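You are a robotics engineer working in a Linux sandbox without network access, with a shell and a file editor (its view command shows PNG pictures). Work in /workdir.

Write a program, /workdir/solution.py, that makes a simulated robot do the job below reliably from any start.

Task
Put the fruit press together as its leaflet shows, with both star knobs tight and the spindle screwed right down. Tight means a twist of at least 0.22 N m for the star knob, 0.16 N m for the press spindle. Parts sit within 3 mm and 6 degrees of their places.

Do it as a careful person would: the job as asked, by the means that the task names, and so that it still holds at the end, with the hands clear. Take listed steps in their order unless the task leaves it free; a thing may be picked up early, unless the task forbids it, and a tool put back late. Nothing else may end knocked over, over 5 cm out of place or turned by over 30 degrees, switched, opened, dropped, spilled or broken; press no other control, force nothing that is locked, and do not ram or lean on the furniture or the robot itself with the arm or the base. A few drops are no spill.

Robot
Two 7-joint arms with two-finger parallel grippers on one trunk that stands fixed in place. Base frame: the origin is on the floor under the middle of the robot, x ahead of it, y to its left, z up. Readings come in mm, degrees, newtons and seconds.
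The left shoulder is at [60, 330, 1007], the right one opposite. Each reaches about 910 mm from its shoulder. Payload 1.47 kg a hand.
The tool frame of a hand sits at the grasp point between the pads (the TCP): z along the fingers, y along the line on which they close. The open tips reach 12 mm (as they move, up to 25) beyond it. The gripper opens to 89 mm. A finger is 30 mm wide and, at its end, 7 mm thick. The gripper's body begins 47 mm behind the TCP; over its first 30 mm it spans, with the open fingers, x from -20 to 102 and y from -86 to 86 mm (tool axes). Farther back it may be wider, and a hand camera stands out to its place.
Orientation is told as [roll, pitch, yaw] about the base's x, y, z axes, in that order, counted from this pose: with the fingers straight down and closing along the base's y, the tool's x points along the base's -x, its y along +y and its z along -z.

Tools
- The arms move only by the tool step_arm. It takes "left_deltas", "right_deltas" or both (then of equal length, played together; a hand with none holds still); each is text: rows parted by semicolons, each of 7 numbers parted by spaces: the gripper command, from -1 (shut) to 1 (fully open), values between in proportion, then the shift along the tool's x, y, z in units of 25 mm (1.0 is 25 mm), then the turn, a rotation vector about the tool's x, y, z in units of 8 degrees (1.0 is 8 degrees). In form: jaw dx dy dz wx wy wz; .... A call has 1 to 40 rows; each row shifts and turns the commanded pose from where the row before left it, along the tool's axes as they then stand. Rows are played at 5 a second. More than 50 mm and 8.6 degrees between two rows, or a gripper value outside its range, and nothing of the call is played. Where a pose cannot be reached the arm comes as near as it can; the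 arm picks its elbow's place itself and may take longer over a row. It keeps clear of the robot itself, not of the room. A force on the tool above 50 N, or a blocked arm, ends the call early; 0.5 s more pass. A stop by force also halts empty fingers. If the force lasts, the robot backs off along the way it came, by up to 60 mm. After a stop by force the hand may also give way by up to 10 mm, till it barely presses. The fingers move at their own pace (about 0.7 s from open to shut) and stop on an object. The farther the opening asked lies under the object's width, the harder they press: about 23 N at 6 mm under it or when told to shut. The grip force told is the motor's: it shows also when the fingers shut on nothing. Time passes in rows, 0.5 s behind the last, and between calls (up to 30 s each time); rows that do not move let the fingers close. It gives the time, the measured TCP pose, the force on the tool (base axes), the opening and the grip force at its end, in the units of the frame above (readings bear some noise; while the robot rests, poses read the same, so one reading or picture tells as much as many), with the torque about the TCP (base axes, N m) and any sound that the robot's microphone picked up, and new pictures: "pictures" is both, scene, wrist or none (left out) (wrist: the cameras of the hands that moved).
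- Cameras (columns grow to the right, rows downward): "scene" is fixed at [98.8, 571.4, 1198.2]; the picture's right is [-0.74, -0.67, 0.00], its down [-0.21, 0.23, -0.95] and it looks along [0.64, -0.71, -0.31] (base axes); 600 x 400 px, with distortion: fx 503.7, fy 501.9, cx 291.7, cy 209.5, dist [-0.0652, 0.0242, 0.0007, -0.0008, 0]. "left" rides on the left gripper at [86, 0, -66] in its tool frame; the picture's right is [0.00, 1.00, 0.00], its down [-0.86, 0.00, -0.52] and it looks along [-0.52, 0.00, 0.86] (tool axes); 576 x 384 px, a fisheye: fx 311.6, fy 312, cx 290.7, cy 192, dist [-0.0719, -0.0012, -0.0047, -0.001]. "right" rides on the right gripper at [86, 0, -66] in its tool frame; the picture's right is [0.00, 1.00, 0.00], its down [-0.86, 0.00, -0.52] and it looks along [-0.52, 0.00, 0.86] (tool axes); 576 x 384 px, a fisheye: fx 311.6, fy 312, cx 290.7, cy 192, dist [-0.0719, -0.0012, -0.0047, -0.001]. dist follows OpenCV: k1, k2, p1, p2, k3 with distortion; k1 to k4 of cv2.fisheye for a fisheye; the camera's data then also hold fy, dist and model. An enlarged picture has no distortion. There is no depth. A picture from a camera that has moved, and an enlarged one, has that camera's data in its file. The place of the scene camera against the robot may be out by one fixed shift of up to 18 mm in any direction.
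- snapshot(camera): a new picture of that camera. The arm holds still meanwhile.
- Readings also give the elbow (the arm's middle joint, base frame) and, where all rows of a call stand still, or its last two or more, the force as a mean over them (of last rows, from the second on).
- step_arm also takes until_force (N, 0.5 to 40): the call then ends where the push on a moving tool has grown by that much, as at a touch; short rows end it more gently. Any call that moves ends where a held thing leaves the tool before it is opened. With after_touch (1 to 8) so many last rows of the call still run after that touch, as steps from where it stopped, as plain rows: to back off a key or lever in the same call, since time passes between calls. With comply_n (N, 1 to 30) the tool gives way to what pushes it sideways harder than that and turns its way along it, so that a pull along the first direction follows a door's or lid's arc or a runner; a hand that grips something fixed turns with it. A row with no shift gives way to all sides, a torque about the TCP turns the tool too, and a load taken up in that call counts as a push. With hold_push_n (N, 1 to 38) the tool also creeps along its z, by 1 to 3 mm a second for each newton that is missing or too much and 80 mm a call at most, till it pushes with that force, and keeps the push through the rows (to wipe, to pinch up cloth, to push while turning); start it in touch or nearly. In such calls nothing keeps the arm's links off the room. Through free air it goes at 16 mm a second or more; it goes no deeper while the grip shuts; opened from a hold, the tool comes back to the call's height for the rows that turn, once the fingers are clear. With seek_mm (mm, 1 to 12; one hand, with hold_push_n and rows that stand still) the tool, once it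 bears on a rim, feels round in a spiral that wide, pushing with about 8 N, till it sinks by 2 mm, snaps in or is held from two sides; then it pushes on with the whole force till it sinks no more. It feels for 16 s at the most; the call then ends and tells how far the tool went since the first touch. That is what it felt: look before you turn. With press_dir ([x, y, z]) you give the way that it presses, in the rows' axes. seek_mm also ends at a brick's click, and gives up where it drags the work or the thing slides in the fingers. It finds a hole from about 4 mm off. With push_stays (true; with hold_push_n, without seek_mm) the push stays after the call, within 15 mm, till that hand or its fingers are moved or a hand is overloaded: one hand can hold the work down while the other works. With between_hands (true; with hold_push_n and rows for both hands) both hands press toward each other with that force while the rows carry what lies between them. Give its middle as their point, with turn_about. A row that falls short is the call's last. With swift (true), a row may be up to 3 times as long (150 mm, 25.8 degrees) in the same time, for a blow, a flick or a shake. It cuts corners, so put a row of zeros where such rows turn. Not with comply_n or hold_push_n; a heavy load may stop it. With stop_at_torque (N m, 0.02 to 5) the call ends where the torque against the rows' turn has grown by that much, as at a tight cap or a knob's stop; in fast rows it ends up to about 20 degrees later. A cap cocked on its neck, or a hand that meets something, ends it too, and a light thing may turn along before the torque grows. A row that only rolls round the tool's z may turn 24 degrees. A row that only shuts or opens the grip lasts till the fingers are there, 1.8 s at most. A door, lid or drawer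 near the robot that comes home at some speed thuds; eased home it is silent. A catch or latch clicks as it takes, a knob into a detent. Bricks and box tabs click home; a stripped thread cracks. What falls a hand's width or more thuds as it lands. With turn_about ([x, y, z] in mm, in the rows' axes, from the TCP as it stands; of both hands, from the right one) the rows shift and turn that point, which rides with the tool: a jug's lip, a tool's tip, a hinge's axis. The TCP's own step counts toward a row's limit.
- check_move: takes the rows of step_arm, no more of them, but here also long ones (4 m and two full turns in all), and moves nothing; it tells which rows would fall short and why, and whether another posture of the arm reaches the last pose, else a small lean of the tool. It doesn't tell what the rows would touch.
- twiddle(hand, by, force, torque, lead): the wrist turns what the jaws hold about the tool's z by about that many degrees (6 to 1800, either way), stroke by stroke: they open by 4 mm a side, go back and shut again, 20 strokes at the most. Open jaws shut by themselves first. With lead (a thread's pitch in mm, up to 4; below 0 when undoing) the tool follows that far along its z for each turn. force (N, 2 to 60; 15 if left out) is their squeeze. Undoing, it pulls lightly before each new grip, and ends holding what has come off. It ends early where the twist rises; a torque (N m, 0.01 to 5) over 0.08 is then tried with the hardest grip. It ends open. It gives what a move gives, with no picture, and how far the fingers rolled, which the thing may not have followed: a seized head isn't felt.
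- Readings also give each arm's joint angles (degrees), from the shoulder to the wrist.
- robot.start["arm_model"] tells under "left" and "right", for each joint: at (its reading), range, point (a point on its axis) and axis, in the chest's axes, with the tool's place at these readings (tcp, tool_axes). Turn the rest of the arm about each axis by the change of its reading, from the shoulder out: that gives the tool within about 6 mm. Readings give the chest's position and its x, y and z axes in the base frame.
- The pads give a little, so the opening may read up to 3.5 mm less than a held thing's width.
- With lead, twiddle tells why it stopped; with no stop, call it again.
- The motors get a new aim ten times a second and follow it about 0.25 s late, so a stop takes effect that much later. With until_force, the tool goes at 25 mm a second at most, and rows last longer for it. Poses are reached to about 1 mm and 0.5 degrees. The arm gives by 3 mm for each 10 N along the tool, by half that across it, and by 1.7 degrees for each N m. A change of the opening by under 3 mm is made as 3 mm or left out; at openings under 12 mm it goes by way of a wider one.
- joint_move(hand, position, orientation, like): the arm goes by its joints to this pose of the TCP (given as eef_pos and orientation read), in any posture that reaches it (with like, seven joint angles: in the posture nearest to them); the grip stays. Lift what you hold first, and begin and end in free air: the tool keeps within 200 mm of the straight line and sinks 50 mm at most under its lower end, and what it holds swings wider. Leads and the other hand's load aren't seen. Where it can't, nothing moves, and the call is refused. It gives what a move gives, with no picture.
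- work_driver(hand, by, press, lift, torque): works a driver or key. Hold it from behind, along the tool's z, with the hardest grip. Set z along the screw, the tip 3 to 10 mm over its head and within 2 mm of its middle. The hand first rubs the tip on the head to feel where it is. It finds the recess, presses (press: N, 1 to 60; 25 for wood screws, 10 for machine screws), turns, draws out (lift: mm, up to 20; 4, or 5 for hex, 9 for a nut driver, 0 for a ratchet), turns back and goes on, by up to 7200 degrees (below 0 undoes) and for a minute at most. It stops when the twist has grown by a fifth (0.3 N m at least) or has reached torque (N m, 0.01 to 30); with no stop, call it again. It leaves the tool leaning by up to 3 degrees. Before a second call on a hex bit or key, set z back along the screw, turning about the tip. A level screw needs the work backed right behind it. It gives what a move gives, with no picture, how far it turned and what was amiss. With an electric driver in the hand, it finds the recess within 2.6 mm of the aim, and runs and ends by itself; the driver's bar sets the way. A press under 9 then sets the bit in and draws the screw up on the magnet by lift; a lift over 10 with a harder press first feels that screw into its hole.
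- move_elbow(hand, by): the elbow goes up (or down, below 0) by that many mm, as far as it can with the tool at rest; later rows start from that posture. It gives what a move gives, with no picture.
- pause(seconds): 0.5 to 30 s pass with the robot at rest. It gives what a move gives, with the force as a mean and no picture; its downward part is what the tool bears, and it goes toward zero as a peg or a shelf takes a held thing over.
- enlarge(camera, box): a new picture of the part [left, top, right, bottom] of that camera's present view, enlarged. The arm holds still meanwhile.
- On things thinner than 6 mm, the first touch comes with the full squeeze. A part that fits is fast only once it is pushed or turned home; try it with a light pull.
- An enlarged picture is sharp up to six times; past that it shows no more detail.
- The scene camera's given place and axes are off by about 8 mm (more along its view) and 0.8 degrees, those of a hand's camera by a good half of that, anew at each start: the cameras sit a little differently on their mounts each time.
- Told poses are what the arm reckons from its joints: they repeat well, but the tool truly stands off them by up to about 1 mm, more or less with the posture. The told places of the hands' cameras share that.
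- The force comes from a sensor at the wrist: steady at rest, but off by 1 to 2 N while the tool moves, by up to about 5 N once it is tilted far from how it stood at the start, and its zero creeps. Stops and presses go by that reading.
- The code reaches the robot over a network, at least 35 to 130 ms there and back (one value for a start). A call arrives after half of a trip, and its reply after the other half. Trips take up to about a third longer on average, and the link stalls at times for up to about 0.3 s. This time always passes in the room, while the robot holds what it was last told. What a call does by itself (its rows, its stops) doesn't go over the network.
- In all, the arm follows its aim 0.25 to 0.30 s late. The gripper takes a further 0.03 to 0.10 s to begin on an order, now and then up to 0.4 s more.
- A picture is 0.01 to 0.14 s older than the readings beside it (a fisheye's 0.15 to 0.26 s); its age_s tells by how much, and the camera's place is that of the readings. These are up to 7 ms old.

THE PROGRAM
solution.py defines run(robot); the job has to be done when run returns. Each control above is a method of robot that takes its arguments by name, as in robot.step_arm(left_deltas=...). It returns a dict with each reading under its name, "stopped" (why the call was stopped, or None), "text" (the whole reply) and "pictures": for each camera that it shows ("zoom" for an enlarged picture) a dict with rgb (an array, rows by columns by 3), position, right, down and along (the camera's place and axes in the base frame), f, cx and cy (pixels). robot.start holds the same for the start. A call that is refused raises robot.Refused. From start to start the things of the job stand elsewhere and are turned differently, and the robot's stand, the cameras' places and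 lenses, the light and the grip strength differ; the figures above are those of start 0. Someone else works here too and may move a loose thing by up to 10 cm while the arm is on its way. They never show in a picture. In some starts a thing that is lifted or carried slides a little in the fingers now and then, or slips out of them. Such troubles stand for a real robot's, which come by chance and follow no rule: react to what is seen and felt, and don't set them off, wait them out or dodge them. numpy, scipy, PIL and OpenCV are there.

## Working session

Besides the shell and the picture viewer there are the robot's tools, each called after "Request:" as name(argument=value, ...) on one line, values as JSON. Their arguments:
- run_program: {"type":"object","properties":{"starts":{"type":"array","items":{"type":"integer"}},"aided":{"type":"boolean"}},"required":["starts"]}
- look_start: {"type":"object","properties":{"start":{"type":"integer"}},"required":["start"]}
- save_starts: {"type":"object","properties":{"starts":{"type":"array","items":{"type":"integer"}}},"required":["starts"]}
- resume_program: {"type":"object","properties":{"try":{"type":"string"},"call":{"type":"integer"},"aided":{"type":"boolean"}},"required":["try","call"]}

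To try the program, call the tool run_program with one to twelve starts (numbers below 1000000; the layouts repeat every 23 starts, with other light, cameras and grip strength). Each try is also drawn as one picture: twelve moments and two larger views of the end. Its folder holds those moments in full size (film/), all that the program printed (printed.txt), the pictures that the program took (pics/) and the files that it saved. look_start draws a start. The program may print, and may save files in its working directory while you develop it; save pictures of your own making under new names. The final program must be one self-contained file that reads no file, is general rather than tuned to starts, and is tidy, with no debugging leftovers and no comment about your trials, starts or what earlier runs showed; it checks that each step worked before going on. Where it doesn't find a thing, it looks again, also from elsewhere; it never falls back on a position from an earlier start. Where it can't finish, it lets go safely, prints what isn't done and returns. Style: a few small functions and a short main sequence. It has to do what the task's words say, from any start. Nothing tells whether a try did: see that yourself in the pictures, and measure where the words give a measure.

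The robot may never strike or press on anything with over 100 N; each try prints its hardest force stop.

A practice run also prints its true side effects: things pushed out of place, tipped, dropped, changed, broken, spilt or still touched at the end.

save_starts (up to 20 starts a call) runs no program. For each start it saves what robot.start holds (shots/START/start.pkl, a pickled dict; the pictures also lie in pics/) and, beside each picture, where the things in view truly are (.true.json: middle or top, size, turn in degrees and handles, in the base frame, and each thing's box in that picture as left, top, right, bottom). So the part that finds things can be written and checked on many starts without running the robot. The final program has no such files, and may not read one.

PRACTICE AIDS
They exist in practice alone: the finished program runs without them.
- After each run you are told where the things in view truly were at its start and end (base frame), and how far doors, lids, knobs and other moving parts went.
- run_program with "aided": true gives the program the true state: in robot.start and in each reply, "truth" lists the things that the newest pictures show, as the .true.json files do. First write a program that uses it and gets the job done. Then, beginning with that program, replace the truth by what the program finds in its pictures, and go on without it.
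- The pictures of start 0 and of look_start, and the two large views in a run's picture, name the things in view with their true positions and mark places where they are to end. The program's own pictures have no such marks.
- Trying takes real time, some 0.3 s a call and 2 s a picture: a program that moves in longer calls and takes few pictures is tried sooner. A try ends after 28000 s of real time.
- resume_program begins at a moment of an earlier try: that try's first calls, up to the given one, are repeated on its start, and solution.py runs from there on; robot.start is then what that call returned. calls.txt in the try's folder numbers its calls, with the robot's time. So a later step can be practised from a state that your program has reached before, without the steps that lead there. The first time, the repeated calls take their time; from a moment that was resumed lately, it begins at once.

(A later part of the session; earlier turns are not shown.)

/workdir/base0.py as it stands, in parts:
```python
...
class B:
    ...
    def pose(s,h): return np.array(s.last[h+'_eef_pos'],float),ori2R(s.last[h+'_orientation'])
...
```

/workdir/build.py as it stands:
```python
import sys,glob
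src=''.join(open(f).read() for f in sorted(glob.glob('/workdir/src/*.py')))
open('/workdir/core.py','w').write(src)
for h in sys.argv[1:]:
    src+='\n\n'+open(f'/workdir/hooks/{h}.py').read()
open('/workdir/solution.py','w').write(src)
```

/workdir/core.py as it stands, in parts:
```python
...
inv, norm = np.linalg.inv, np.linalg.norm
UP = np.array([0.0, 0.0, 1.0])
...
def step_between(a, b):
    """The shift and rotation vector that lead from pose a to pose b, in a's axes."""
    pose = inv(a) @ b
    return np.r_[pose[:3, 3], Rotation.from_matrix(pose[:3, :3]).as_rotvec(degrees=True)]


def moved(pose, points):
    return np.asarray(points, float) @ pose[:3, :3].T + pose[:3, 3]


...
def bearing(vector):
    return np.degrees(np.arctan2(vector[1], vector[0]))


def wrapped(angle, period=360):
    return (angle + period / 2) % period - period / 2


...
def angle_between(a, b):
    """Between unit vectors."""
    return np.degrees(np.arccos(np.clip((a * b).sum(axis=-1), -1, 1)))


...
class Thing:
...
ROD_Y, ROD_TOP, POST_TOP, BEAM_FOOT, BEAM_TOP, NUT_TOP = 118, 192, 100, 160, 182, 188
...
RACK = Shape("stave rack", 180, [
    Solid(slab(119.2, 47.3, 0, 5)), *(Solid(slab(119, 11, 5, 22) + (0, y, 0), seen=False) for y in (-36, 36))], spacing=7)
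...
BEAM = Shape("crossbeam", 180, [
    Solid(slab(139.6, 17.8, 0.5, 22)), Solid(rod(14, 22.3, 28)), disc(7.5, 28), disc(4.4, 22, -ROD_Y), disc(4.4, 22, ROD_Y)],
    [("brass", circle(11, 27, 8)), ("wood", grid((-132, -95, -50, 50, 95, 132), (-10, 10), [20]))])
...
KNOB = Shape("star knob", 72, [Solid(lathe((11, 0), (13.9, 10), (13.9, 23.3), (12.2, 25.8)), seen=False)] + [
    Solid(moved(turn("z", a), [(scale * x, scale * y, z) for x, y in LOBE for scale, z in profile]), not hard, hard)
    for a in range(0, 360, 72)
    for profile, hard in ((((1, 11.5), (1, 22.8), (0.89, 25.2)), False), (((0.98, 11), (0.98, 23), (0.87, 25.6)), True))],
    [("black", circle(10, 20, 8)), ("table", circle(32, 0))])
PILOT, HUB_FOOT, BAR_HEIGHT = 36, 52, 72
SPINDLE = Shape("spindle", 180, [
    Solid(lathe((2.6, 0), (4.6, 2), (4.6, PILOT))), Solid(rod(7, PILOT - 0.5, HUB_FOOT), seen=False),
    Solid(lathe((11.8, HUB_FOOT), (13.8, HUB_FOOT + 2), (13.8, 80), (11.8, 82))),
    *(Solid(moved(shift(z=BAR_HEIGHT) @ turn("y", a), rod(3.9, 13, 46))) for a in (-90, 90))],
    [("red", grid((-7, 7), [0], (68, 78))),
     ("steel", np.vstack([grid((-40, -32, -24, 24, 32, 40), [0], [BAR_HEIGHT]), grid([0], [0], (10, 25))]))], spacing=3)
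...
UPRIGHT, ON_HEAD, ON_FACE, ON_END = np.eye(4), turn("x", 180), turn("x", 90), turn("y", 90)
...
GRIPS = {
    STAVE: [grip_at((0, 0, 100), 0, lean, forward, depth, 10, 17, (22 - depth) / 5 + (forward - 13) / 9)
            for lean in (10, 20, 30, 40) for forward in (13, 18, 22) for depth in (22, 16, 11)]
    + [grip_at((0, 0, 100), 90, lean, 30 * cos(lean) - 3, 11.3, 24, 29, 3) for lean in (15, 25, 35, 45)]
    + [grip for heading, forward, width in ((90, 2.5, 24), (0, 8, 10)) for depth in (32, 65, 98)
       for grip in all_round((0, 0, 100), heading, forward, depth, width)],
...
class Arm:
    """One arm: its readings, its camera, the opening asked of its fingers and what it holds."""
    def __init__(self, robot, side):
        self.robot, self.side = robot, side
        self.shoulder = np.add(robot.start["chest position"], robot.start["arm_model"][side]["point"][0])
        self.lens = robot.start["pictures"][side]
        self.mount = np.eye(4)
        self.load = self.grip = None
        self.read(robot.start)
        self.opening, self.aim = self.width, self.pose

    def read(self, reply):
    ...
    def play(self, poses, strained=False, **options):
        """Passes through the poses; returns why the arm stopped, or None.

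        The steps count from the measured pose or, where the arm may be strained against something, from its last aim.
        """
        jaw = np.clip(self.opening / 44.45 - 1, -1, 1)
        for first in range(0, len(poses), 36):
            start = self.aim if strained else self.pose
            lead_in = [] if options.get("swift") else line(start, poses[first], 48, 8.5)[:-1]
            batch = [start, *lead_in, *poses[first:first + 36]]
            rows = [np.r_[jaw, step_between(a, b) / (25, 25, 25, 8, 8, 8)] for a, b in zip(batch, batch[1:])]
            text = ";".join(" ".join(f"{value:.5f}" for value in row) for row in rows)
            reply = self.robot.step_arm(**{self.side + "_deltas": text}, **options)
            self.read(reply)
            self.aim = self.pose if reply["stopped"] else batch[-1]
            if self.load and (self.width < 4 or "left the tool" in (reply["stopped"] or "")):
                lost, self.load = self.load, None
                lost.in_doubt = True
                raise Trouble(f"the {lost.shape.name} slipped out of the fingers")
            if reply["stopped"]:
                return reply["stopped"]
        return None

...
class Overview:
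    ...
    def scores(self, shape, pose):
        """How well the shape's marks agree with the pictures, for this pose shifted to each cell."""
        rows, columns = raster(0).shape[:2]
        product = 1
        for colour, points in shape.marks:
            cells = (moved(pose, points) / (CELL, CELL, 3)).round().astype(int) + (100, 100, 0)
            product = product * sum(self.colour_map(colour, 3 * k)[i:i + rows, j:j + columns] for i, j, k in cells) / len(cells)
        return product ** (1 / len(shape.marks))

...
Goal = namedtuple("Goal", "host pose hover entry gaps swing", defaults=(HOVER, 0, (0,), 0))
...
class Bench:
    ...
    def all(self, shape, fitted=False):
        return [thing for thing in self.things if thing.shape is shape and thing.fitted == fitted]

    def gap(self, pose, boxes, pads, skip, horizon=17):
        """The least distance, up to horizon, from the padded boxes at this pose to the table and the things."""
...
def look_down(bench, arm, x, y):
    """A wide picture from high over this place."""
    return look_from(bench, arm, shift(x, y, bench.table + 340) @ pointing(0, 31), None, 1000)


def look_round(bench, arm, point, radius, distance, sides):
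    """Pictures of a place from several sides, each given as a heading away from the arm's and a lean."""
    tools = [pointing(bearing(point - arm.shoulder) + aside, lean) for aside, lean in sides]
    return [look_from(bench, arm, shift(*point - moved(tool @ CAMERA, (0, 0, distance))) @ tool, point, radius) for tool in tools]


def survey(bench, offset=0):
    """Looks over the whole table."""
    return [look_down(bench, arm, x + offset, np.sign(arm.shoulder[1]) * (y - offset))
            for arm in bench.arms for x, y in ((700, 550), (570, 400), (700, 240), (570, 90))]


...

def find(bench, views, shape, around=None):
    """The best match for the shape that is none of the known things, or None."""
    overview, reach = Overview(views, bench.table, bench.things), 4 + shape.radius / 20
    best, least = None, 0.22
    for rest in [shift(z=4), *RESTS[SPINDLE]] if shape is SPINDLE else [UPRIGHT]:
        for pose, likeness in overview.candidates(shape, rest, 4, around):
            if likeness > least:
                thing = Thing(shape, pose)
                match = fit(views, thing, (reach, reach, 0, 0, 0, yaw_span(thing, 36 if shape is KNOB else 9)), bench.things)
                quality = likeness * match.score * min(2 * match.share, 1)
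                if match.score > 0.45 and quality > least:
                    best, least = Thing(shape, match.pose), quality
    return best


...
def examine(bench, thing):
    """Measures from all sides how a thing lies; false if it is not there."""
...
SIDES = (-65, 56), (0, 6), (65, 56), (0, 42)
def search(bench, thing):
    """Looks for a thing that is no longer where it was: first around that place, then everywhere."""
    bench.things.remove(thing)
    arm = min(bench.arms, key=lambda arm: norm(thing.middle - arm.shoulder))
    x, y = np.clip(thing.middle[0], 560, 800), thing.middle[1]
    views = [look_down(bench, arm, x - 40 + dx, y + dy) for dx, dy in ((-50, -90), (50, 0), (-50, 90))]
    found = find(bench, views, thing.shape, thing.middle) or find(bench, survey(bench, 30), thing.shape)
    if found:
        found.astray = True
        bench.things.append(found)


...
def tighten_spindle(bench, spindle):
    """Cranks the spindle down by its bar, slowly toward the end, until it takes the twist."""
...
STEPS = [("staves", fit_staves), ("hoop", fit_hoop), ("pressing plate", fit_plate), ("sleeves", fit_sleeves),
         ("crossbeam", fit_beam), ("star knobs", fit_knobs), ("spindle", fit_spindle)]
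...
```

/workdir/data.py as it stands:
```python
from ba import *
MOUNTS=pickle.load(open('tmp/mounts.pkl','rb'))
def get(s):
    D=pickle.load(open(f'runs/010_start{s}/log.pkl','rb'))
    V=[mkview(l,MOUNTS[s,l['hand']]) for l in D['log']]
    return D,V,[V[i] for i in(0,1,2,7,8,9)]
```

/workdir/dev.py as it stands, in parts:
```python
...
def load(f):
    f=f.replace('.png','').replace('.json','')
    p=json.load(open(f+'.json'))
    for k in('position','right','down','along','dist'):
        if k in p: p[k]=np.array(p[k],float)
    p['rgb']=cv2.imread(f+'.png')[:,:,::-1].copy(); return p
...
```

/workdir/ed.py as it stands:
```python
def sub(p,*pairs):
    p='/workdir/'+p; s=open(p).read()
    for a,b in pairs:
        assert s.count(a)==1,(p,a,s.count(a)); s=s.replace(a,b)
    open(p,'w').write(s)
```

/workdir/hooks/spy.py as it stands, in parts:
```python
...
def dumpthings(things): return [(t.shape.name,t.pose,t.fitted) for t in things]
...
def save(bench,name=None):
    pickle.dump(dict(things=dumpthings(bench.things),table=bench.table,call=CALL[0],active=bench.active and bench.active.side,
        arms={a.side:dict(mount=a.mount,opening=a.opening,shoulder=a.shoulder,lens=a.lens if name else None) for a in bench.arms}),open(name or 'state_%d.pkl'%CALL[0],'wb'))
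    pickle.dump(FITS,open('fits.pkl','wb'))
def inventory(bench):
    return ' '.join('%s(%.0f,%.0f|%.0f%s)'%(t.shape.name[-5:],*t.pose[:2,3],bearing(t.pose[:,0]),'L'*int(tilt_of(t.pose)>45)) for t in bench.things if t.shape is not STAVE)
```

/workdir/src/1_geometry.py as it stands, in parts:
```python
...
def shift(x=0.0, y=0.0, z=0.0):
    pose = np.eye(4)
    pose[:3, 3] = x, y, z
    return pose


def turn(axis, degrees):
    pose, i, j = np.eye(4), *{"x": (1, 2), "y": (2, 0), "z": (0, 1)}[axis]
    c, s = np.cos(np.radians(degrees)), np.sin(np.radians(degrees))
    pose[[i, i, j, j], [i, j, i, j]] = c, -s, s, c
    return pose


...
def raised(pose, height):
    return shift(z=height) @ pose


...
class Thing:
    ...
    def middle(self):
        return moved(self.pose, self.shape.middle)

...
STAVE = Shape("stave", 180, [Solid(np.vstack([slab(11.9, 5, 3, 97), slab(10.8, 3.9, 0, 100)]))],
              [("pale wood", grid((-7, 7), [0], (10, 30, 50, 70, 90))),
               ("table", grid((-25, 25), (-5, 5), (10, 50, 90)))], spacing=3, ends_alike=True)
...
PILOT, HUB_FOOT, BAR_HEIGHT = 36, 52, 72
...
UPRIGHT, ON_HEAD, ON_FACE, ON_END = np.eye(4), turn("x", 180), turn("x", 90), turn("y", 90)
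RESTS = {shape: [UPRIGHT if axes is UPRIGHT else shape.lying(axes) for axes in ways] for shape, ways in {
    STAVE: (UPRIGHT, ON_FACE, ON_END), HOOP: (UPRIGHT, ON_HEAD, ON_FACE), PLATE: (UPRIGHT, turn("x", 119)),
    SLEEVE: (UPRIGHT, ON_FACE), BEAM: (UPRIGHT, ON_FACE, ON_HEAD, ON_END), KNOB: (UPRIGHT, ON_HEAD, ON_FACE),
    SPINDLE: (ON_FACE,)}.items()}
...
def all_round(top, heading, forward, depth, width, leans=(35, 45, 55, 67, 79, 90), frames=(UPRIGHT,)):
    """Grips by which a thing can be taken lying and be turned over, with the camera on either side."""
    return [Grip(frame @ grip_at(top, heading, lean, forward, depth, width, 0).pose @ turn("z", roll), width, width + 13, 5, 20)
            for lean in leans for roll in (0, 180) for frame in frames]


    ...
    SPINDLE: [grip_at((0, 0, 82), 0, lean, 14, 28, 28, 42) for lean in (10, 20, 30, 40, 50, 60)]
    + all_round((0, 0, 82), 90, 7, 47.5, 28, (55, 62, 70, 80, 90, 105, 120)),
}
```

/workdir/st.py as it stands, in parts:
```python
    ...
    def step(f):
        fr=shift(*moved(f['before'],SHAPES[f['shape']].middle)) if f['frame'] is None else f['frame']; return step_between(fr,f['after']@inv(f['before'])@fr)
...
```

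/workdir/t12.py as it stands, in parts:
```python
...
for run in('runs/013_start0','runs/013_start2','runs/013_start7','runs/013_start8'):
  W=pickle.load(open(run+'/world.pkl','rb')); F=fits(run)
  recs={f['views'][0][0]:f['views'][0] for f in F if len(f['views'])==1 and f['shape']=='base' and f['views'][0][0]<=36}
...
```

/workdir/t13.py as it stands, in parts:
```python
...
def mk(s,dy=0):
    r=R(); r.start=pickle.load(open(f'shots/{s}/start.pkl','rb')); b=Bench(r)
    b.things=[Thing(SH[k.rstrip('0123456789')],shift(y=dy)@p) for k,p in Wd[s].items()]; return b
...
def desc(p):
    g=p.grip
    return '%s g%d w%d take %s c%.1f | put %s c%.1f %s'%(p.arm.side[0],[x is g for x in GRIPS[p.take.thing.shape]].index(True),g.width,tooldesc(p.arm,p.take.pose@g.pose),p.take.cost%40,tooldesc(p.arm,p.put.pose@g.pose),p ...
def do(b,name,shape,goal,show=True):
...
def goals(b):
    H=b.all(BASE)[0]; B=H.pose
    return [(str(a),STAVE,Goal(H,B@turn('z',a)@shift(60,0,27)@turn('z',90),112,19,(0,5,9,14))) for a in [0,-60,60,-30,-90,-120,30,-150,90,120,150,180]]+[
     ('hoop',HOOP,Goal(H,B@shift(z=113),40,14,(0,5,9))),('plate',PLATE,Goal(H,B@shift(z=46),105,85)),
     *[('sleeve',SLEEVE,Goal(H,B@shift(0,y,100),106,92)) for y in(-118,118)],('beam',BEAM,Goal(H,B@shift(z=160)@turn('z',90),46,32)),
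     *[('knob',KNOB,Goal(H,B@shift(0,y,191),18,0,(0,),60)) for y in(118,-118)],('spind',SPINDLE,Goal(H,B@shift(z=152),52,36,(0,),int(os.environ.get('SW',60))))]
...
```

```bash
cd /workdir; python - <<'E'
from ed import sub
sub('src/1_geometry.py',('width, width + 13, 5, 20)','width, width + 10, 5, 20)'),
('''(55, 62, 70, 80, 90, 105, 120)),
''','''(55, 62, 70, 80, 90, 105, 120))
    + all_round((0, 0, 0), 90, 7, -2, 9, (80, 100))
    + [grip for x in (-34, 34) for heading in (0, 180)
       for grip in all_round((x, 0, 0), heading, 15, 9, 8, (0, 20), (shift(z=BAR_HEIGHT) @ ON_FACE,))],
'''))
E
python build.py; cat > t15.py <<'E'
from t13 import *
rng=np.random.default_rng(int(sys.argv[1])); which=sys.argv[2]; N=int(sys.argv[3]); out=[]
for k in range(N):
    s=rng.choice([0,1,3,4,5,6]); b=mk(s); G=goals(b)
    idx=rng.choice([i for i,g in enumerate(G) if which in g[1].name])
    for name,shape,goal in G[:idx]:
        th=b.all(shape)[rng.integers(len(b.all(shape)))]; th.pose=goal.pose; th.fitted=True
    name,shape,goal=G[idx]; th=b.all(shape)[-1]
    for t in b.all(shape)[:-1]: t.fitted=True
    home=th.middle
    while True:
        u=rng.random(); p=home*u+goal.pose[:3,3]*(1-u)+rng.normal(0,70,3); r=rng.integers(len(RESTS[shape])) if shape is not STAVE else rng.choice([1,1,1,2])
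        th.pose=shift(p[0],p[1],740)@turn('z',rng.uniform(0,360))@RESTS[shape][r]
        if p[0]>500 and b.gap(raised(th.pose,2),shape.boxes,0,th)>1.5: break
    print('--',s,name,'rest',r,th.middle.round()); th.astray=True
    out.append(do(b,name,shape,goal,len(sys.argv)>4))
print(out)
E
python t15.py 0 spindle 12 v
```

```text
-- 6 spind rest 0 [ 589. -482.  754.]
spind  r g6 w28 take (589 -502 776) lean35 h91 rel109 CAMLOW c1.2 | put (710 -116 953) lean55 h45 rel27 camup c1.9  0.2s
-- 3 spind rest 0 [ 586. -324.  754.]
spind  r g7 w28 take (566 -321 776) lean35 h-10 rel-11 camup c6.1 | put (710 -166 953) lean55 h45 rel31 CAMLOW c3.8  0.4s
-- 6 spind rest 0 [ 720. -364.  754.]
spind  r g16 w28 take (721 -363 775) lean15 h56 rel58 camup c1.1 | put (541 211 775) lean15 h30 rel-18 camup c0.7 STATION up0 0.9s
spind  l g6 w28 take (557 220 776) lean35 h-150 rel-138 CAMLOW c0.9 | put (704 -101 953) lean55 h-0 rel34 camup c2.0  0.3s
-- 6 spind rest 0 [ 528. -243.  754.]
spind  r g6 w28 take (535 -225 776) lean35 h-111 rel-124 CAMLOW c1.1 | put (710 -116 953) lean55 h45 rel27 camup c1.9  0.3s
-- 3 spind rest 0 [ 558. -286.  754.]
spind  l g6 w28 take (538 -283 776) lean35 h-8 rel45 CAMLOW c3.3 | put (704 -150 953) lean55 h-0 rel37 camup c2.1  0.4s
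-- 6 spind rest 0 [ 621. -532.  754.]
spind  r g27 w8 take (656 -494 773) lean20 h-96 rel-81 CAMLOW c2.0 | put (682 -85 964) lean90 h25 rel3 CAMLOW c14.6  0.7s
-- 6 spind rest 0 [ 762. -414.  754.]
spind  r g22 w9 take (739 -397 774) lean10 h-38 rel-32 camup c0.8 | put (515 196 774) lean10 h30 rel-19 camup c0.7 STATION up0 0.7s
spind  l g6 w28 take (557 220 776) lean35 h-150 rel-138 CAMLOW c0.9 | put (704 -101 953) lean55 h-0 rel34 camup c2.0  0.3s
-- 5 spind rest 0 [ 657. -678.  754.]
spind  r g29 w8 take (654 -632 770) lean0 h2 rel29 camup c0.9 | put (534 -364 770) lean0 h5 rel9 camup c1.0 STATION up0 0.5s
spind  r g6 w28 take (553 -395 776) lean35 h-130 rel-123 CAMLOW c2.4 | put (709 -216 953) lean55 h45 rel35 camup c1.9  0.3s
-- 3 spind rest 0 [ 524. -305.  754.]
spind  r g7 w28 take (539 -318 776) lean35 h141 rel139 camup c3.3 | put (710 -166 953) lean55 h45 rel31 CAMLOW c3.8  0.5s
-- 0 spind rest 0 [ 778. -507.  754.]
spind  r g38 w8 take (730 -527 773) lean20 h-13 rel3 camup c1.3 | put (528 -580 773) lean20 h40 rel68 camup c1.7 STATION up0 0.4s
spind  r g6 w28 take (553 -545 776) lean35 h130 rel154 CAMLOW c1.0 | put (710 -216 953) lean55 h45 rel35 camup c1.9  0.2s
-- 0 spind rest 0 [ 728. -460.  754.]
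spind  r g22 w9 take (700 -456 774) lean10 h-9 rel2 camup c0.6 | put (530 -77 774) lean10 h70 rel42 camup c1.0 STATION up0 0.7s
spind  r g6 w28 take (547 -31 776) lean35 h-110 rel-142 CAMLOW c2.3 | put (710 -216 953) lean55 h45 rel35 camup c1.9  0.3s
-- 3 spind rest 0 [ 622. -458.  754.]
spind  r g6 w28 take (620 -478 776) lean35 h83 rel98 CAMLOW c1.4 | put (710 -166 953) lean55 h45 rel31 camup c1.9  0.3s
[1, 1, 2, 1, 1, 1, 2, 2, 1, 2, 2, 1]
```

```bash
cd /workdir; python t15.py 1 stave 12 v; (for w in sleeve knob; do python t15.py 2 $w 10 | grep -v "STATION\|^$w" | tr '\n' ' '; echo; done) & (for w in hoop plate beam; do python t15.py 2 $w 10 | grep -v "STATION\|^$w"| tr '\n' ' '; echo; done) ; wait
```

```text
-- 3 30 rest 1 [848.  43. 745.]
30     l g45 w24 take (804 50 772) lean35 h-9 rel12 camup c3.0 | put (531 165 835) lean55 h70 rel89 CAMLOW c1.7 STATION up1 0.6s
30     r g37 w24 take (540 190 858) lean25 h70 rel23 camup c0.4 | put (778 -120 899) lean25 h30 rel14 camup c5.6  0.6s
-- 1 30 rest 1 [889. -16. 745.]
30     NONE 0.3s
-- 4 -120 rest 1 [ 572. -159.  745.]
-120   l g44 w24 take (534 -182 772) lean35 h32 rel79 CAMLOW c3.4 | put (514 -225 835) lean55 h-10 rel41 camup c0.9 STATION up1 0.7s
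-120   l g18 w10 take (542 -218 847) lean30 h-100 rel-51 camup c0.7 | put (684 -96 874) lean30 h-30 rel4 camup c1.4  0.3s
-- 6 -60 rest 2 [779. 106. 752.]
-60    NONE 0.4s
-- 6 -30 rest 1 [ 875. -243.  745.]
-30    NONE 0.3s
-- 3 150 rest 1 [548.  -4. 745.]
150    NONE 1.0s
-- 4 -60 rest 1 [760. 216. 745.]
-60    NONE 0.9s
-- 5 180 rest 1 [539.  46. 745.]
180    r g44 w24 take (502 70 772) lean35 h-33 rel-75 CAMLOW c3.1 | put (638 -200 876) lean55 h-0 rel-13 camup c11.3  1.1s
-- 5 30 rest 1 [574.  16. 745.]
30     l g47 w24 take (544 -13 771) lean23 h44 rel79 camup c2.9 | put (571 45 832) lean67 h70 rel99 CAMLOW c1.2 STATION up1 1.1s
30     r g37 w24 take (580 70 858) lean25 h70 rel32 camup c0.5 | put (777 -170 899) lean25 h30 rel17 camup c5.2  0.7s
-- 5 -60 rest 1 [ 867. -231.  745.]
-60    NONE 0.3s
-- 3 120 rest 2 [613.  -7. 752.]
120    NONE 1.0s
-- 3 180 rest 1 [ 517. -177.  745.]
180    r g44 w24 take (532 -219 772) lean35 h110 rel96 CAMLOW c2.7 | put (639 -150 876) lean55 h-0 rel-17 camup c10.9  1.1s
[2, 0, 2, 0, 0, 0, 0, 1, 2, 0, 0, 1]
-- 6 sleeve rest 1 [ 884. -185.  751.] -- 6 sleeve rest 1 [ 541. -185.  751.] -- 0 sleeve rest 1 [641. 403. 751.] -- 3 sleeve rest 0 [734.  41. 770.] -- 6 sleeve rest 1 [512. -76. 751.] -- 5 sleeve rest 1 [734. 305. 751.] -- 6 sleeve rest 0 [ 637. -306.  770.] -- 0 sleeve rest 0 [ 571. -275.  770.] -- 0 sleeve rest 1 [ 598. -388.  751.] -- 4 sleeve rest 0 [773. 147. 770.] [0, 0, 1, 1, 1, 1, 1, 1, 1, 1] 
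-- 6 hoop rest 1 [ 803. -350.  748.] -- 4 hoop rest 2 [ 743. -237.  810.] -- 5 hoop rest 2 [ 896. -277.  810.] -- 5 hoop rest 2 [ 804. -464.  810.] -- 0 hoop rest 2 [ 742. -501.  810.] -- 0 hoop rest 1 [ 925. -512.  748.] -- 3 hoop rest 1 [ 747. -427.  748.] -- 3 hoop rest 1 [ 841. -553.  748.] -- 3 hoop rest 2 [ 873. -391.  810.] -- 5 hoop rest 0 [ 838. -450.  748.] [2, 1, 0, 2, 1, 0, 0, 0, 1, 1] 
-- 6 plate rest 0 [794. 153. 782.] -- 3 plate rest 1 [781.  74. 773.] -- 5 plate rest 0 [503. 251. 782.] -- 6 plate rest 1 [957. 238. 773.] -- 0 plate rest 1 [836.  67. 773.] -- 3 plate rest 0 [851.  77. 782.] -- 3 plate rest 0 [864.  73. 782.] -- 0 plate rest 0 [943. 131. 782.] -- 6 plate rest 1 [808. 171. 773.] -- 0 plate rest 1 [966.  94. 773.] [1, 0, 1, 0, 0, 1, 1, 0, 0, 0] 
-- 6 knob rest 0 [ 711. -414.  753.] -- 5 knob rest 0 [ 591. -455.  753.] -- 5 knob rest 2 [ 596. -277.  756.] -- 3 knob rest 0 [ 554. -319.  753.] -- 1 knob rest 2 [ 532. -395.  756.] -- 4 knob rest 2 [ 589. -199.  756.] -- 0 knob rest 0 [ 721. -429.  753.] -- 1 knob rest 0 [ 666. -314.  753.] -- 6 knob rest 2 [ 672. -471.  756.] -- 1 knob rest 0 [ 582. -297.  753.] [1, 1, 0, 1, 1, 2, 1, 1, 1, 1] 
-- 6 beam rest 3 [606. -37. 880.] -- 6 beam rest 3 [543. -96. 880.] -- 4 beam rest 2 [511. 134. 754.] -- 3 beam rest 3 [ 575. -263.  880.] -- 4 beam rest 1 [520. -19. 758.] -- 3 beam rest 2 [ 518. -126.  754.] -- 6 beam rest 1 [ 566. -158.  758.] -- 3 beam rest 3 [510. -82. 880.] -- 4 beam rest 3 [574. 106. 880.] -- 6 beam rest 3 [ 598. -131.  880.] [1, 1, 2, 1, 1, 2, 1, 1, 1, 1] 
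```

```bash
cd /workdir; python - <<E
import json,glob
for s in range(20):
  T={}
  for f in sorted(glob.glob(f'shots/{s}/pics/*.true.json')):
    d=json.load(open(f)); d=d if isinstance(d,list) else d.get('things',d)
    for t in d: T[t['name']]=t
  t=T.get('press spindle'); h=T.get('basket hoop')
  print(s,h and h['centre'],t and {k:v for k,v in t.items() if k not in('box','name')})
print(T.keys())
E
```

```text
0 [765.0, -576.0, 749.0] None
1 [804.0, -349.0, 749.0] None
2 [786.0, -358.0, 749.0] None
3 [807.0, -453.0, 749.0] None
4 [759.0, -332.0, 749.0] None
5 [814.0, -456.0, 749.0] None
6 [826.0, -373.0, 749.0] None
7 [798.0, -435.0, 749.0] None
8 [782.0, -359.0, 749.0] None
9 [785.0, -322.0, 749.0] None
10 [909.0, -349.0, 749.0] None
11 [798.0, -391.0, 749.0] None
12 [799.0, -380.0, 749.0] None
13 [801.0, -376.0, 749.0] None
14 [783.0, -310.0, 749.0] None
15 [799.0, -316.0, 749.0] None
16 [796.0, -400.0, 749.0] None
17 [759.0, -360.0, 749.0] None
18 [840.0, -474.0, 749.0] None
19 [803.0, -396.0, 749.0] None
dict_keys(['basket stave', 'basket hoop', 'pressing plate', 'press crossbeam', 'spacer sleeve'])
```

```bash
cd /workdir; python - <<E
import pickle
for s in (0,3):
    D=pickle.load(open(f'runs/010_start{s}/log.pkl','rb')); T={}
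    for l in D['log']:
        for t in l['truth'] or []: T[t['name']]=t
    for n,t in T.items():
        if s==0 or 'spindle' in n: print({k:v for k,v in t.items() if k not in('box',)})
E
```

```text
{'name': 'basket stave', 'centre': [706.0, 10.0, 796.0], 'size': [24.0, 10.0, 100.0], 'yaw': -90.0, 'tilt': 0, 'foot_top_z': [746.0, 846.0]}
{'name': 'basket hoop', 'centre': [765.0, -576.0, 749.0], 'size': [142.0, 142.0, 18.0], 'yaw': 96.0, 'tilt': 0, 'foot_top_z': [740.0, 758.0]}
{'name': 'pressing plate', 'centre': [857.0, 110.0, 782.0], 'size': [106.0, 106.0, 85.0], 'yaw': -90.0, 'tilt': 0, 'foot_top_z': [740.0, 825.0], 'handles': [[857.0, 110.0, 808.0]]}
{'name': 'press crossbeam', 'centre': [540.0, -156.0, 754.0], 'size': [280.0, 36.0, 28.0], 'yaw': 87.0, 'tilt': 0, 'foot_top_z': [740.0, 768.0]}
{'name': 'spacer sleeve', 'centre': [614.0, -167.0, 770.0], 'size': [22.0, 21.0, 60.0], 'yaw': 116.0, 'tilt': 0, 'foot_top_z': [740.0, 800.0]}
```

```bash
cd /workdir; grep -A1 "fit star knob" runs/014_start0/log.txt | tail -12 | cut -c1-200; cat runs/014_start0/printed.txt | head -20; ls shots/0/pics; python - <<E
import json,glob
for f in sorted(glob.glob('shots/3/pics/*.true.json')):
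    d=json.load(open(f)); print(f, d.keys() if isinstance(d,dict) else '', {t['name'] for t in (d if isinstance(d,list) else d.get('things'))})
E
```

```text
[317]   fit star knob pics 317 1 at [725.4 -81.6 931.9] step [0.2 0.6 0.1 0.1 -0.1 0.2] of [2 2 10 2 2 4] score 0.89 share 1.00 0.0s
[317] DONE star knob
--
[390]   fit star knob pics 390 1 at [714.4 -421.4 740.8] step [0.4 0.4 0.0 0.0 0.0 -0.4] of [4 4 0 0 0 5] score 0.67 share 1.00 0.0s
[391]     r t768 4  [710.8 -423.7 812.5] [0.0 9.9 -175.5] F [0.7 0.6 -0.8] T [-0.08 0.09 0.00] w 46.4 j [-41 49 43 88 -39 48 8]
--
[396]   fit star knob pics 396 1 at [725.3 -319.0 949.4] step [0.1 0.5 -0.0 -0.2 -0.0 0.0] of [2 1 1 1 2 1] score 0.42 share 0.99 0.1s
[396]   fit star knob pics 396 1 at [727.0 -318.3 951.1] step [1.7 0.8 -1.5 -0.3 0.8 0.0] of [8 1 12 1 12 1] score 0.58 share 0.92 0.2s
[397]   fit base pics 397 1 at [725.6 -199.4 740.8] step [0.1 0.9 0.0 0.0 0.0 -0.2] of [2 2 0 0 0 1] score 0.91 share 0.31 0.1s
--
[405]   fit star knob pics 405 1 at [725.6 -318.1 931.2] step [-0.3 0.2 -0.6 -0.1 -0.0 -2.3] of [2 2 10 2 2 4] score 0.62 share 1.00 0.1s
[405] DONE star knob
FAIL Trouble('the right arm fell short')
000_left.json
000_left.png
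000_left.true.json
000_right.json
000_right.png
000_right.true.json
000_scene.json
000_scene.png
000_scene.true.json
shots/3/pics/000_left.true.json dict_keys(['time_s', 'things']) {'press crossbeam', 'basket hoop', 'spacer sleeve', 'basket stave', 'pressing plate'}
shots/3/pics/000_right.true.json dict_keys(['time_s', 'things']) {'press crossbeam', 'basket hoop', 'spacer sleeve', 'basket stave', 'pressing plate'}
shots/3/pics/000_scene.true.json dict_keys(['time_s', 'things']) {'press crossbeam', 'basket hoop', 'spacer sleeve', 'basket stave', 'pressing plate'}
```

```bash
cd /workdir; python - <<'E'
from ed import sub
sub('src/5_find.py',
('def find(bench, views, shape, around=None):','def find(bench, views, shape, around=None, fallen=False):'),
('[shift(z=4), *RESTS[SPINDLE]] if shape is SPINDLE else [UPRIGHT]','[shift(z=4), *RESTS[SPINDLE]] if shape is SPINDLE else RESTS[shape] if fallen else [UPRIGHT]'),
('''thing.middle) or find(bench, survey(bench, 30), thing.shape)
    if found:
''','''thing.middle, True) or find(bench, survey(bench, 30), thing.shape, None, True)
    if found and examine(bench, found):
'''))
sub('src/3_vision.py',('''        product = 1
        for colour, points in shape.marks:''','''        product, marks = 1, [mark for mark in shape.marks if mark[0] != "table" or pose[2, 2] > 0.9]
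        for colour, points in marks:'''),('1 / len(shape.marks)','1 / len(marks)'))
E
cat > hooks/full.py <<'E'
def tooldesc(arm,t): return '(%.0f %.0f %.0f) lean%.0f h%.0f %s'%(*t[:3,3],angle_between(t[:3,2],-UP),bearing(t[:3,2]),'' if t[2,0]>=0 else 'CAMLOW')
def desc(p):
    g=p.grip
    return '%s %s g%d w%d take %s c%.1f | put %s c%.1f gap%d %s'%(p.take.thing.shape.name,p.arm.side[0],([x is g for x in GRIPS[p.take.thing.shape]]+[True]).index(True),g.width,tooldesc(p.arm,p.take.pose@g.pose),p.take.cost%40,tooldesc(p.arm,p.put.pose@g.pose),p.put.cost,p.put.gap,'' if p.goal.host else 'STATION up%.0f'%abs(p.goal.pose[2,2]))
_take=take
def take(bench,leg):
    save(bench); log('TAKE',desc(leg)); return _take(bench,leg)
_print=print
def print(*a): log('SAY',*a); _print(*a)
_put_in=put_in
def put_in(bench,shape,goal):
    for t in bench.all(shape,True):
        if norm(t.pose[:2,3]-goal.pose[:2,3])<5: return t
    log('PUT_IN',shape.name,r1(goal.pose[:3,3]),'real %.0f'%(time.time()-T0))
    t=_put_in(bench,shape,goal); save(bench); log('DONE',shape.name); return t
_fit2=fit
def fit(views,thing,spans,others=(),frame=None):
    m=_fit2(views,thing,spans,others,frame); tr=getattr(views[0].arm.robot,'truth',None)
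    if tr and len(views)==1:
        c=moved(m.pose,thing.shape.middle); n=[t for t in tr if thing.shape.name.split()[-1] in t['name']]
        if n:
            t=min(n,key=lambda t:norm(c-t['centre'])); log('      truth-fit',r1(t['centre']-c),'tilt',t['tilt'],'vs %.1f'%angle_between(m.pose[:3,2],UP),'yaw %.1f'%wrapped(t['yaw']-bearing(m.pose[:,0]),180))
    return m
_tw=Arm.twist
def twist(s,axis):
    v=_tw(s,axis); log('      twist %.3f'%v); return v
Arm.twist=twist
T0=time.time()
def restore(robot,path):
    W=pickle.load(open(path,'rb')); s0=pickle.load(open('/workdir/shots/0/start.pkl','rb')); W0=pickle.load(open(os.path.join(os.path.dirname(path),'world.pkl'),'rb'))
    robot.start=dict(robot.start,arm_model=s0['arm_model'],pictures={k:W0['arms'][k]['lens'] for k in('left','right')})
    bench=Bench(robot); bench.table=W['table']; CALL[0]=W['call']
    for n,p,f in W['things']: t=Thing(SHAPES[n],p); t.fitted=f; bench.things.append(t)
    for a in bench.arms:
        a.mount=W['arms'][a.side]['mount']; a.opening=W['arms'][a.side]['opening']
        if a.side==W['active']: bench.active=a
    return bench
_run=run; _gb=get_bearings; _Bench=Bench; CFG={}
def run(robot):
    global Bench,get_bearings
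    robot=Spy(robot); cfg=json.load(open('/workdir/tmp/cfg.json')) if os.path.exists('/workdir/tmp/cfg.json') else {}
    bench=restore(robot,cfg['state']) if robot.start['time']>0 else _Bench(robot)
    Bench=lambda r:bench
    def gb(b):
        if not b.things: _gb(b)
        log(inventory(b)); log('table',b.table,[r1(step_between(np.eye(4),a.mount),2) for a in b.arms]); save(b,'world.pkl')
    get_bearings=gb
    key=['%d,%d'%tuple(t['centre'][:2]) for t in robot.start.get('truth',[]) if 'hoop' in t['name']]
    CFG.update(cfg); CFG.update(cfg.get(key[0] if key else '',{})); CFG['bench']=bench
    STEPS[:]=[s for s in STEPS if s[0] not in CFG.get('skip',[])]
    try: _run(robot)
    except Exception as e: log(traceback.format_exc()); _print('FAIL',repr(e))
    save(bench); log('END real %.0f'%(time.time()-T0))
E
cat > hooks/drop.py <<'E'
# forced drops; cfg: drop={shape word: chance}, oracle, limit
DROP=[None]; CASES=[]; RNG=[None]
_getattr=Spy.__getattr__
def _ga(s,n):
    f=_getattr(s,n)
    if n!='step_arm': return f
    def g(**k):
        side=[x for x in k if x.endswith('deltas')][0]; rows=k[side].split(';')
        if DROP[0] is None or len(rows)<6 or len(k)>1: return f(**k)
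        rng=RNG[0]; DROP[0]=None; i=int(rng.integers(3,len(rows)-2)); jaw=min(1,(s.last[side.replace('deltas','width')]+16)/44.45-1)
        rows=rows[:i]+['%.3f '%jaw+r.split(' ',1)[1] for r in rows[i:i+2]]+['%.3f 0 0 0 0 0 0'%jaw]*3
        log('FORCED DROP row',i); f(**{side:';'.join(rows)}); r=f(**{side:'-1 0 0 0 0 0 0'}); r['stopped']='the held thing left the tool'; return r
    return g
Spy.__getattr__=_ga
_set_down=set_down; COUNT={}
def set_down(bench,leg):
    if RNG[0] is None: RNG[0]=np.random.default_rng(int(abs(bench.things[3].pose[0,3])*1000)+CFG.get('seed',0))
    th=leg.arm.load; chance=CFG.get('drop',{}).get(th.shape.name.split()[-1],0); key=(th.shape.name,len(bench.all(th.shape,True)))
    DROP[0]=True if RNG[0].random()<chance and COUNT.get(key,0)<CFG.get('each',1) else None
    COUNT[key]=COUNT.get(key,0)+(DROP[0] is not None)
    try: return _set_down(bench,leg)
    finally: DROP[0]=None
def recs(views): return [(v.call,v.arm.side,v.tool,v.width,v.arm.mount) for v in views]
def stray_truth(bench,shape,truths):
    c=[t for t in truths if shape.name.split()[-1] in t['name'] and all(norm(o.middle-t['centre'])>7 for o in bench.things if o.shape is shape) and not any(norm(np.subtract(t['centre'],x))<7 for x in GIVEN_UP)]
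    return c[-1] if c else None
GIVEN_UP=[]
_search=search
def search(bench,thing):
    shape=thing.shape
    if not CFG.get('oracle') or shape in(KNOB,SPINDLE,RACK):
        c0=CALL[0]; r=_search(bench,thing); CASES.append(dict(shape=shape.name,calls=(c0,CALL[0]),last=thing.pose,things=dumpthings(bench.things),table=bench.table)); pickle.dump(CASES,open('cases.pkl','wb')); return r
    bench.things.remove(thing); robot=bench.arms[0].robot; robot.pause(seconds=1.5)
    arm=min(bench.arms,key=lambda arm:norm(thing.middle-arm.shoulder)); x,y=np.clip(thing.middle[0],560,800),thing.middle[1]; wide=[]; truths=[]
    for dx,dy in((-70,-110),(60,-60),(60,60),(-70,110)): wide.append(look_down(bench,arm,x-60+dx,y+dy)); truths+=robot.truth or []
    t=stray_truth(bench,shape,truths); log('CASE',len(CASES),shape.name,'last',r1(thing.middle),t and {k:t[k] for k in('centre','tilt','yaw','foot_top_z')})
    case=dict(shape=shape.name,wide=recs(wide),truth=t,last=thing.pose,things=dumpthings(bench.things),table=bench.table,close=[],pose=None); CASES.append(case)
    if t and t['centre'][2]>735:
        c=np.array(t['centre']); arm=min(bench.arms,key=lambda arm:norm(c-arm.shoulder))
        close=look_round(bench,arm,c+RNG[0].normal(0,3,3),shape.radius+25,220+shape.radius,SIDES); case['close']=recs(close); c=np.array((stray_truth(bench,shape,robot.truth or []) or t)['centre']); out=[]
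        for yaw in range(0,360,15) if t['tilt']>3 or shape.period>15 else [0]:
            for spin in (0,45,90,135) if shape.period>15 and t['tilt']>3 else [0]:
                pose=shift(*c)@turn('z',yaw)@turn('x',t['tilt'])@turn('z',spin)@shift(*-shape.middle); z=moved(pose,shape.points)[:,2]
                if abs(z.min()-t['foot_top_z'][0])<6:
                    m=_fit(close,Thing(shape,pose),(1.5,1.5,1.5,8,8,8),bench.things); out.append((m.score,m.pose))
        for s,p in sorted(out,key=lambda o:-o[0])[:3]:
            m=_fit(close,Thing(shape,p),(2,2,2,5,5,5),bench.things); out.append((m.score+1,m.pose))
        if out:
            s,p=max(out,key=lambda o:o[0]); f=Thing(shape,p); f.astray=True; case['pose']=p; case['score']=s-1; bench.things.append(f); log('ORACLE score %.2f'%(s-1),r1(c-f.middle),'tilt %.0f'%angle_between(p[:3,2],UP))
    pickle.dump(CASES,open('cases.pkl','wb'))
_put_in2=put_in
def put_in(bench,shape,goal):
    if time.time()-T0>CFG.get('limit',1e9): raise RuntimeError('time')
    return _put_in2(bench,shape,goal)
def tolerant(name,step):
    def f(bench,base):
        try: step(bench,base)
        except Trouble as e: log('STEP FAILED',name,e); _print('STEP FAILED',name,e)
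    return name,f
STEPS[:]=[tolerant(*s) for s in STEPS]
_fs=fit_spindle
def _spindle(bench,base):
    beam=bench.all(BEAM,True)[0]
    tighten_spindle(bench,put_in(bench,SPINDLE,Goal(beam,base.pose@shift(z=NUT_TOP-PILOT),PILOT+16,PILOT,swing=CFG.get('swing',60))))
STEPS[-1]=tolerant('spindle',_spindle)
E
python - <<'E'
import json
H={0:(765,-576),1:(804,-349),2:(786,-358),3:(807,-453),4:(759,-332),5:(814,-456),6:(826,-373),7:(798,-435),8:(782,-359),9:(785,-322),10:(909,-349),11:(798,-391),12:(799,-380),13:(801,-376),14:(783,-310),15:(799,-316),16:(796,-400),17:(759,-360),18:(840,-474),19:(803,-396)}
json.dump({str(k):'%d,%d'%v for k,v in H.items()},open('/workdir/tmp/keys.json','w'))
E
cat > cfg.py <<'E'
import json
K=json.load(open('/workdir/tmp/keys.json'))
def write(common={},**per):
    c=dict(common)
    for k,v in per.items():
        for s in k[1:].split('_'): c[K[s]]=v
    json.dump(c,open('/workdir/tmp/cfg.json','w'))
E
python - <<'E'
import sys; sys.path.insert(0,'/workdir')
from cfg import write
write(dict(oracle=True,limit=2400),
 s0_3=dict(skip=['staves','hoop']),
 s4_5=dict(skip=['staves','hoop'],swing=0),
 s1_2_6_7=dict(drop=dict(stave=.75,hoop=1)),
 s8_9_13=dict(skip=['staves','hoop'],drop=dict(plate=1,sleeve=1,crossbeam=1,knob=1,spindle=1)),
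 s10=dict(skip=['staves'],drop=dict(hoop=1,plate=1,sleeve=1,crossbeam=1),each=2))
E
python build.py spy full drop; python -c "
import ast;ast.parse(open('/workdir/solution.py').read())"; python -m pyflakes core.py 2>/dev/null
```

```text
(no output)
```

```bash
cd /workdir; python - <<'E'
import sys; sys.path.insert(0,'/workdir')
from cfg import write
write(dict(oracle=True,limit=2400),
 s0_3=dict(skip=['staves','hoop']),
 s4_5=dict(skip=['staves','hoop'],swing=0),
 s1_2_6_7=dict(drop=dict(stave=.75,hoop=1)),
 s8_9_13=dict(skip=['staves','hoop'],drop=dict(plate=1,sleeve=1,crossbeam=1,knob=1,spindle=1)),
 s10=dict(skip=['staves','hoop'],drop=dict(plate=1,sleeve=1,crossbeam=1),each=2))
E
python - <<'E'
import re,builtins,ast
src=open('/workdir/solution.py').read(); ns={}; exec(compile(src,'s','exec'),ns)
names={n.id for n in ast.walk(ast.parse(src)) if isinstance(n,ast.Name) and isinstance(n.ctx,ast.Load)}
stored={n.id for n in ast.walk(ast.parse(src)) if isinstance(n,ast.Name) and isinstance(n.ctx,ast.Store)}|{n.arg for n in ast.walk(ast.parse(src)) if isinstance(n,ast.arg)}|{n.name for n in ast.walk(ast.parse(src)) if isinstance(n,(ast.FunctionDef,ast.ExceptHandler))}
print(names-stored-set(ns)-set(dir(builtins)))
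E
```

```text
{'tilt_of'}
```

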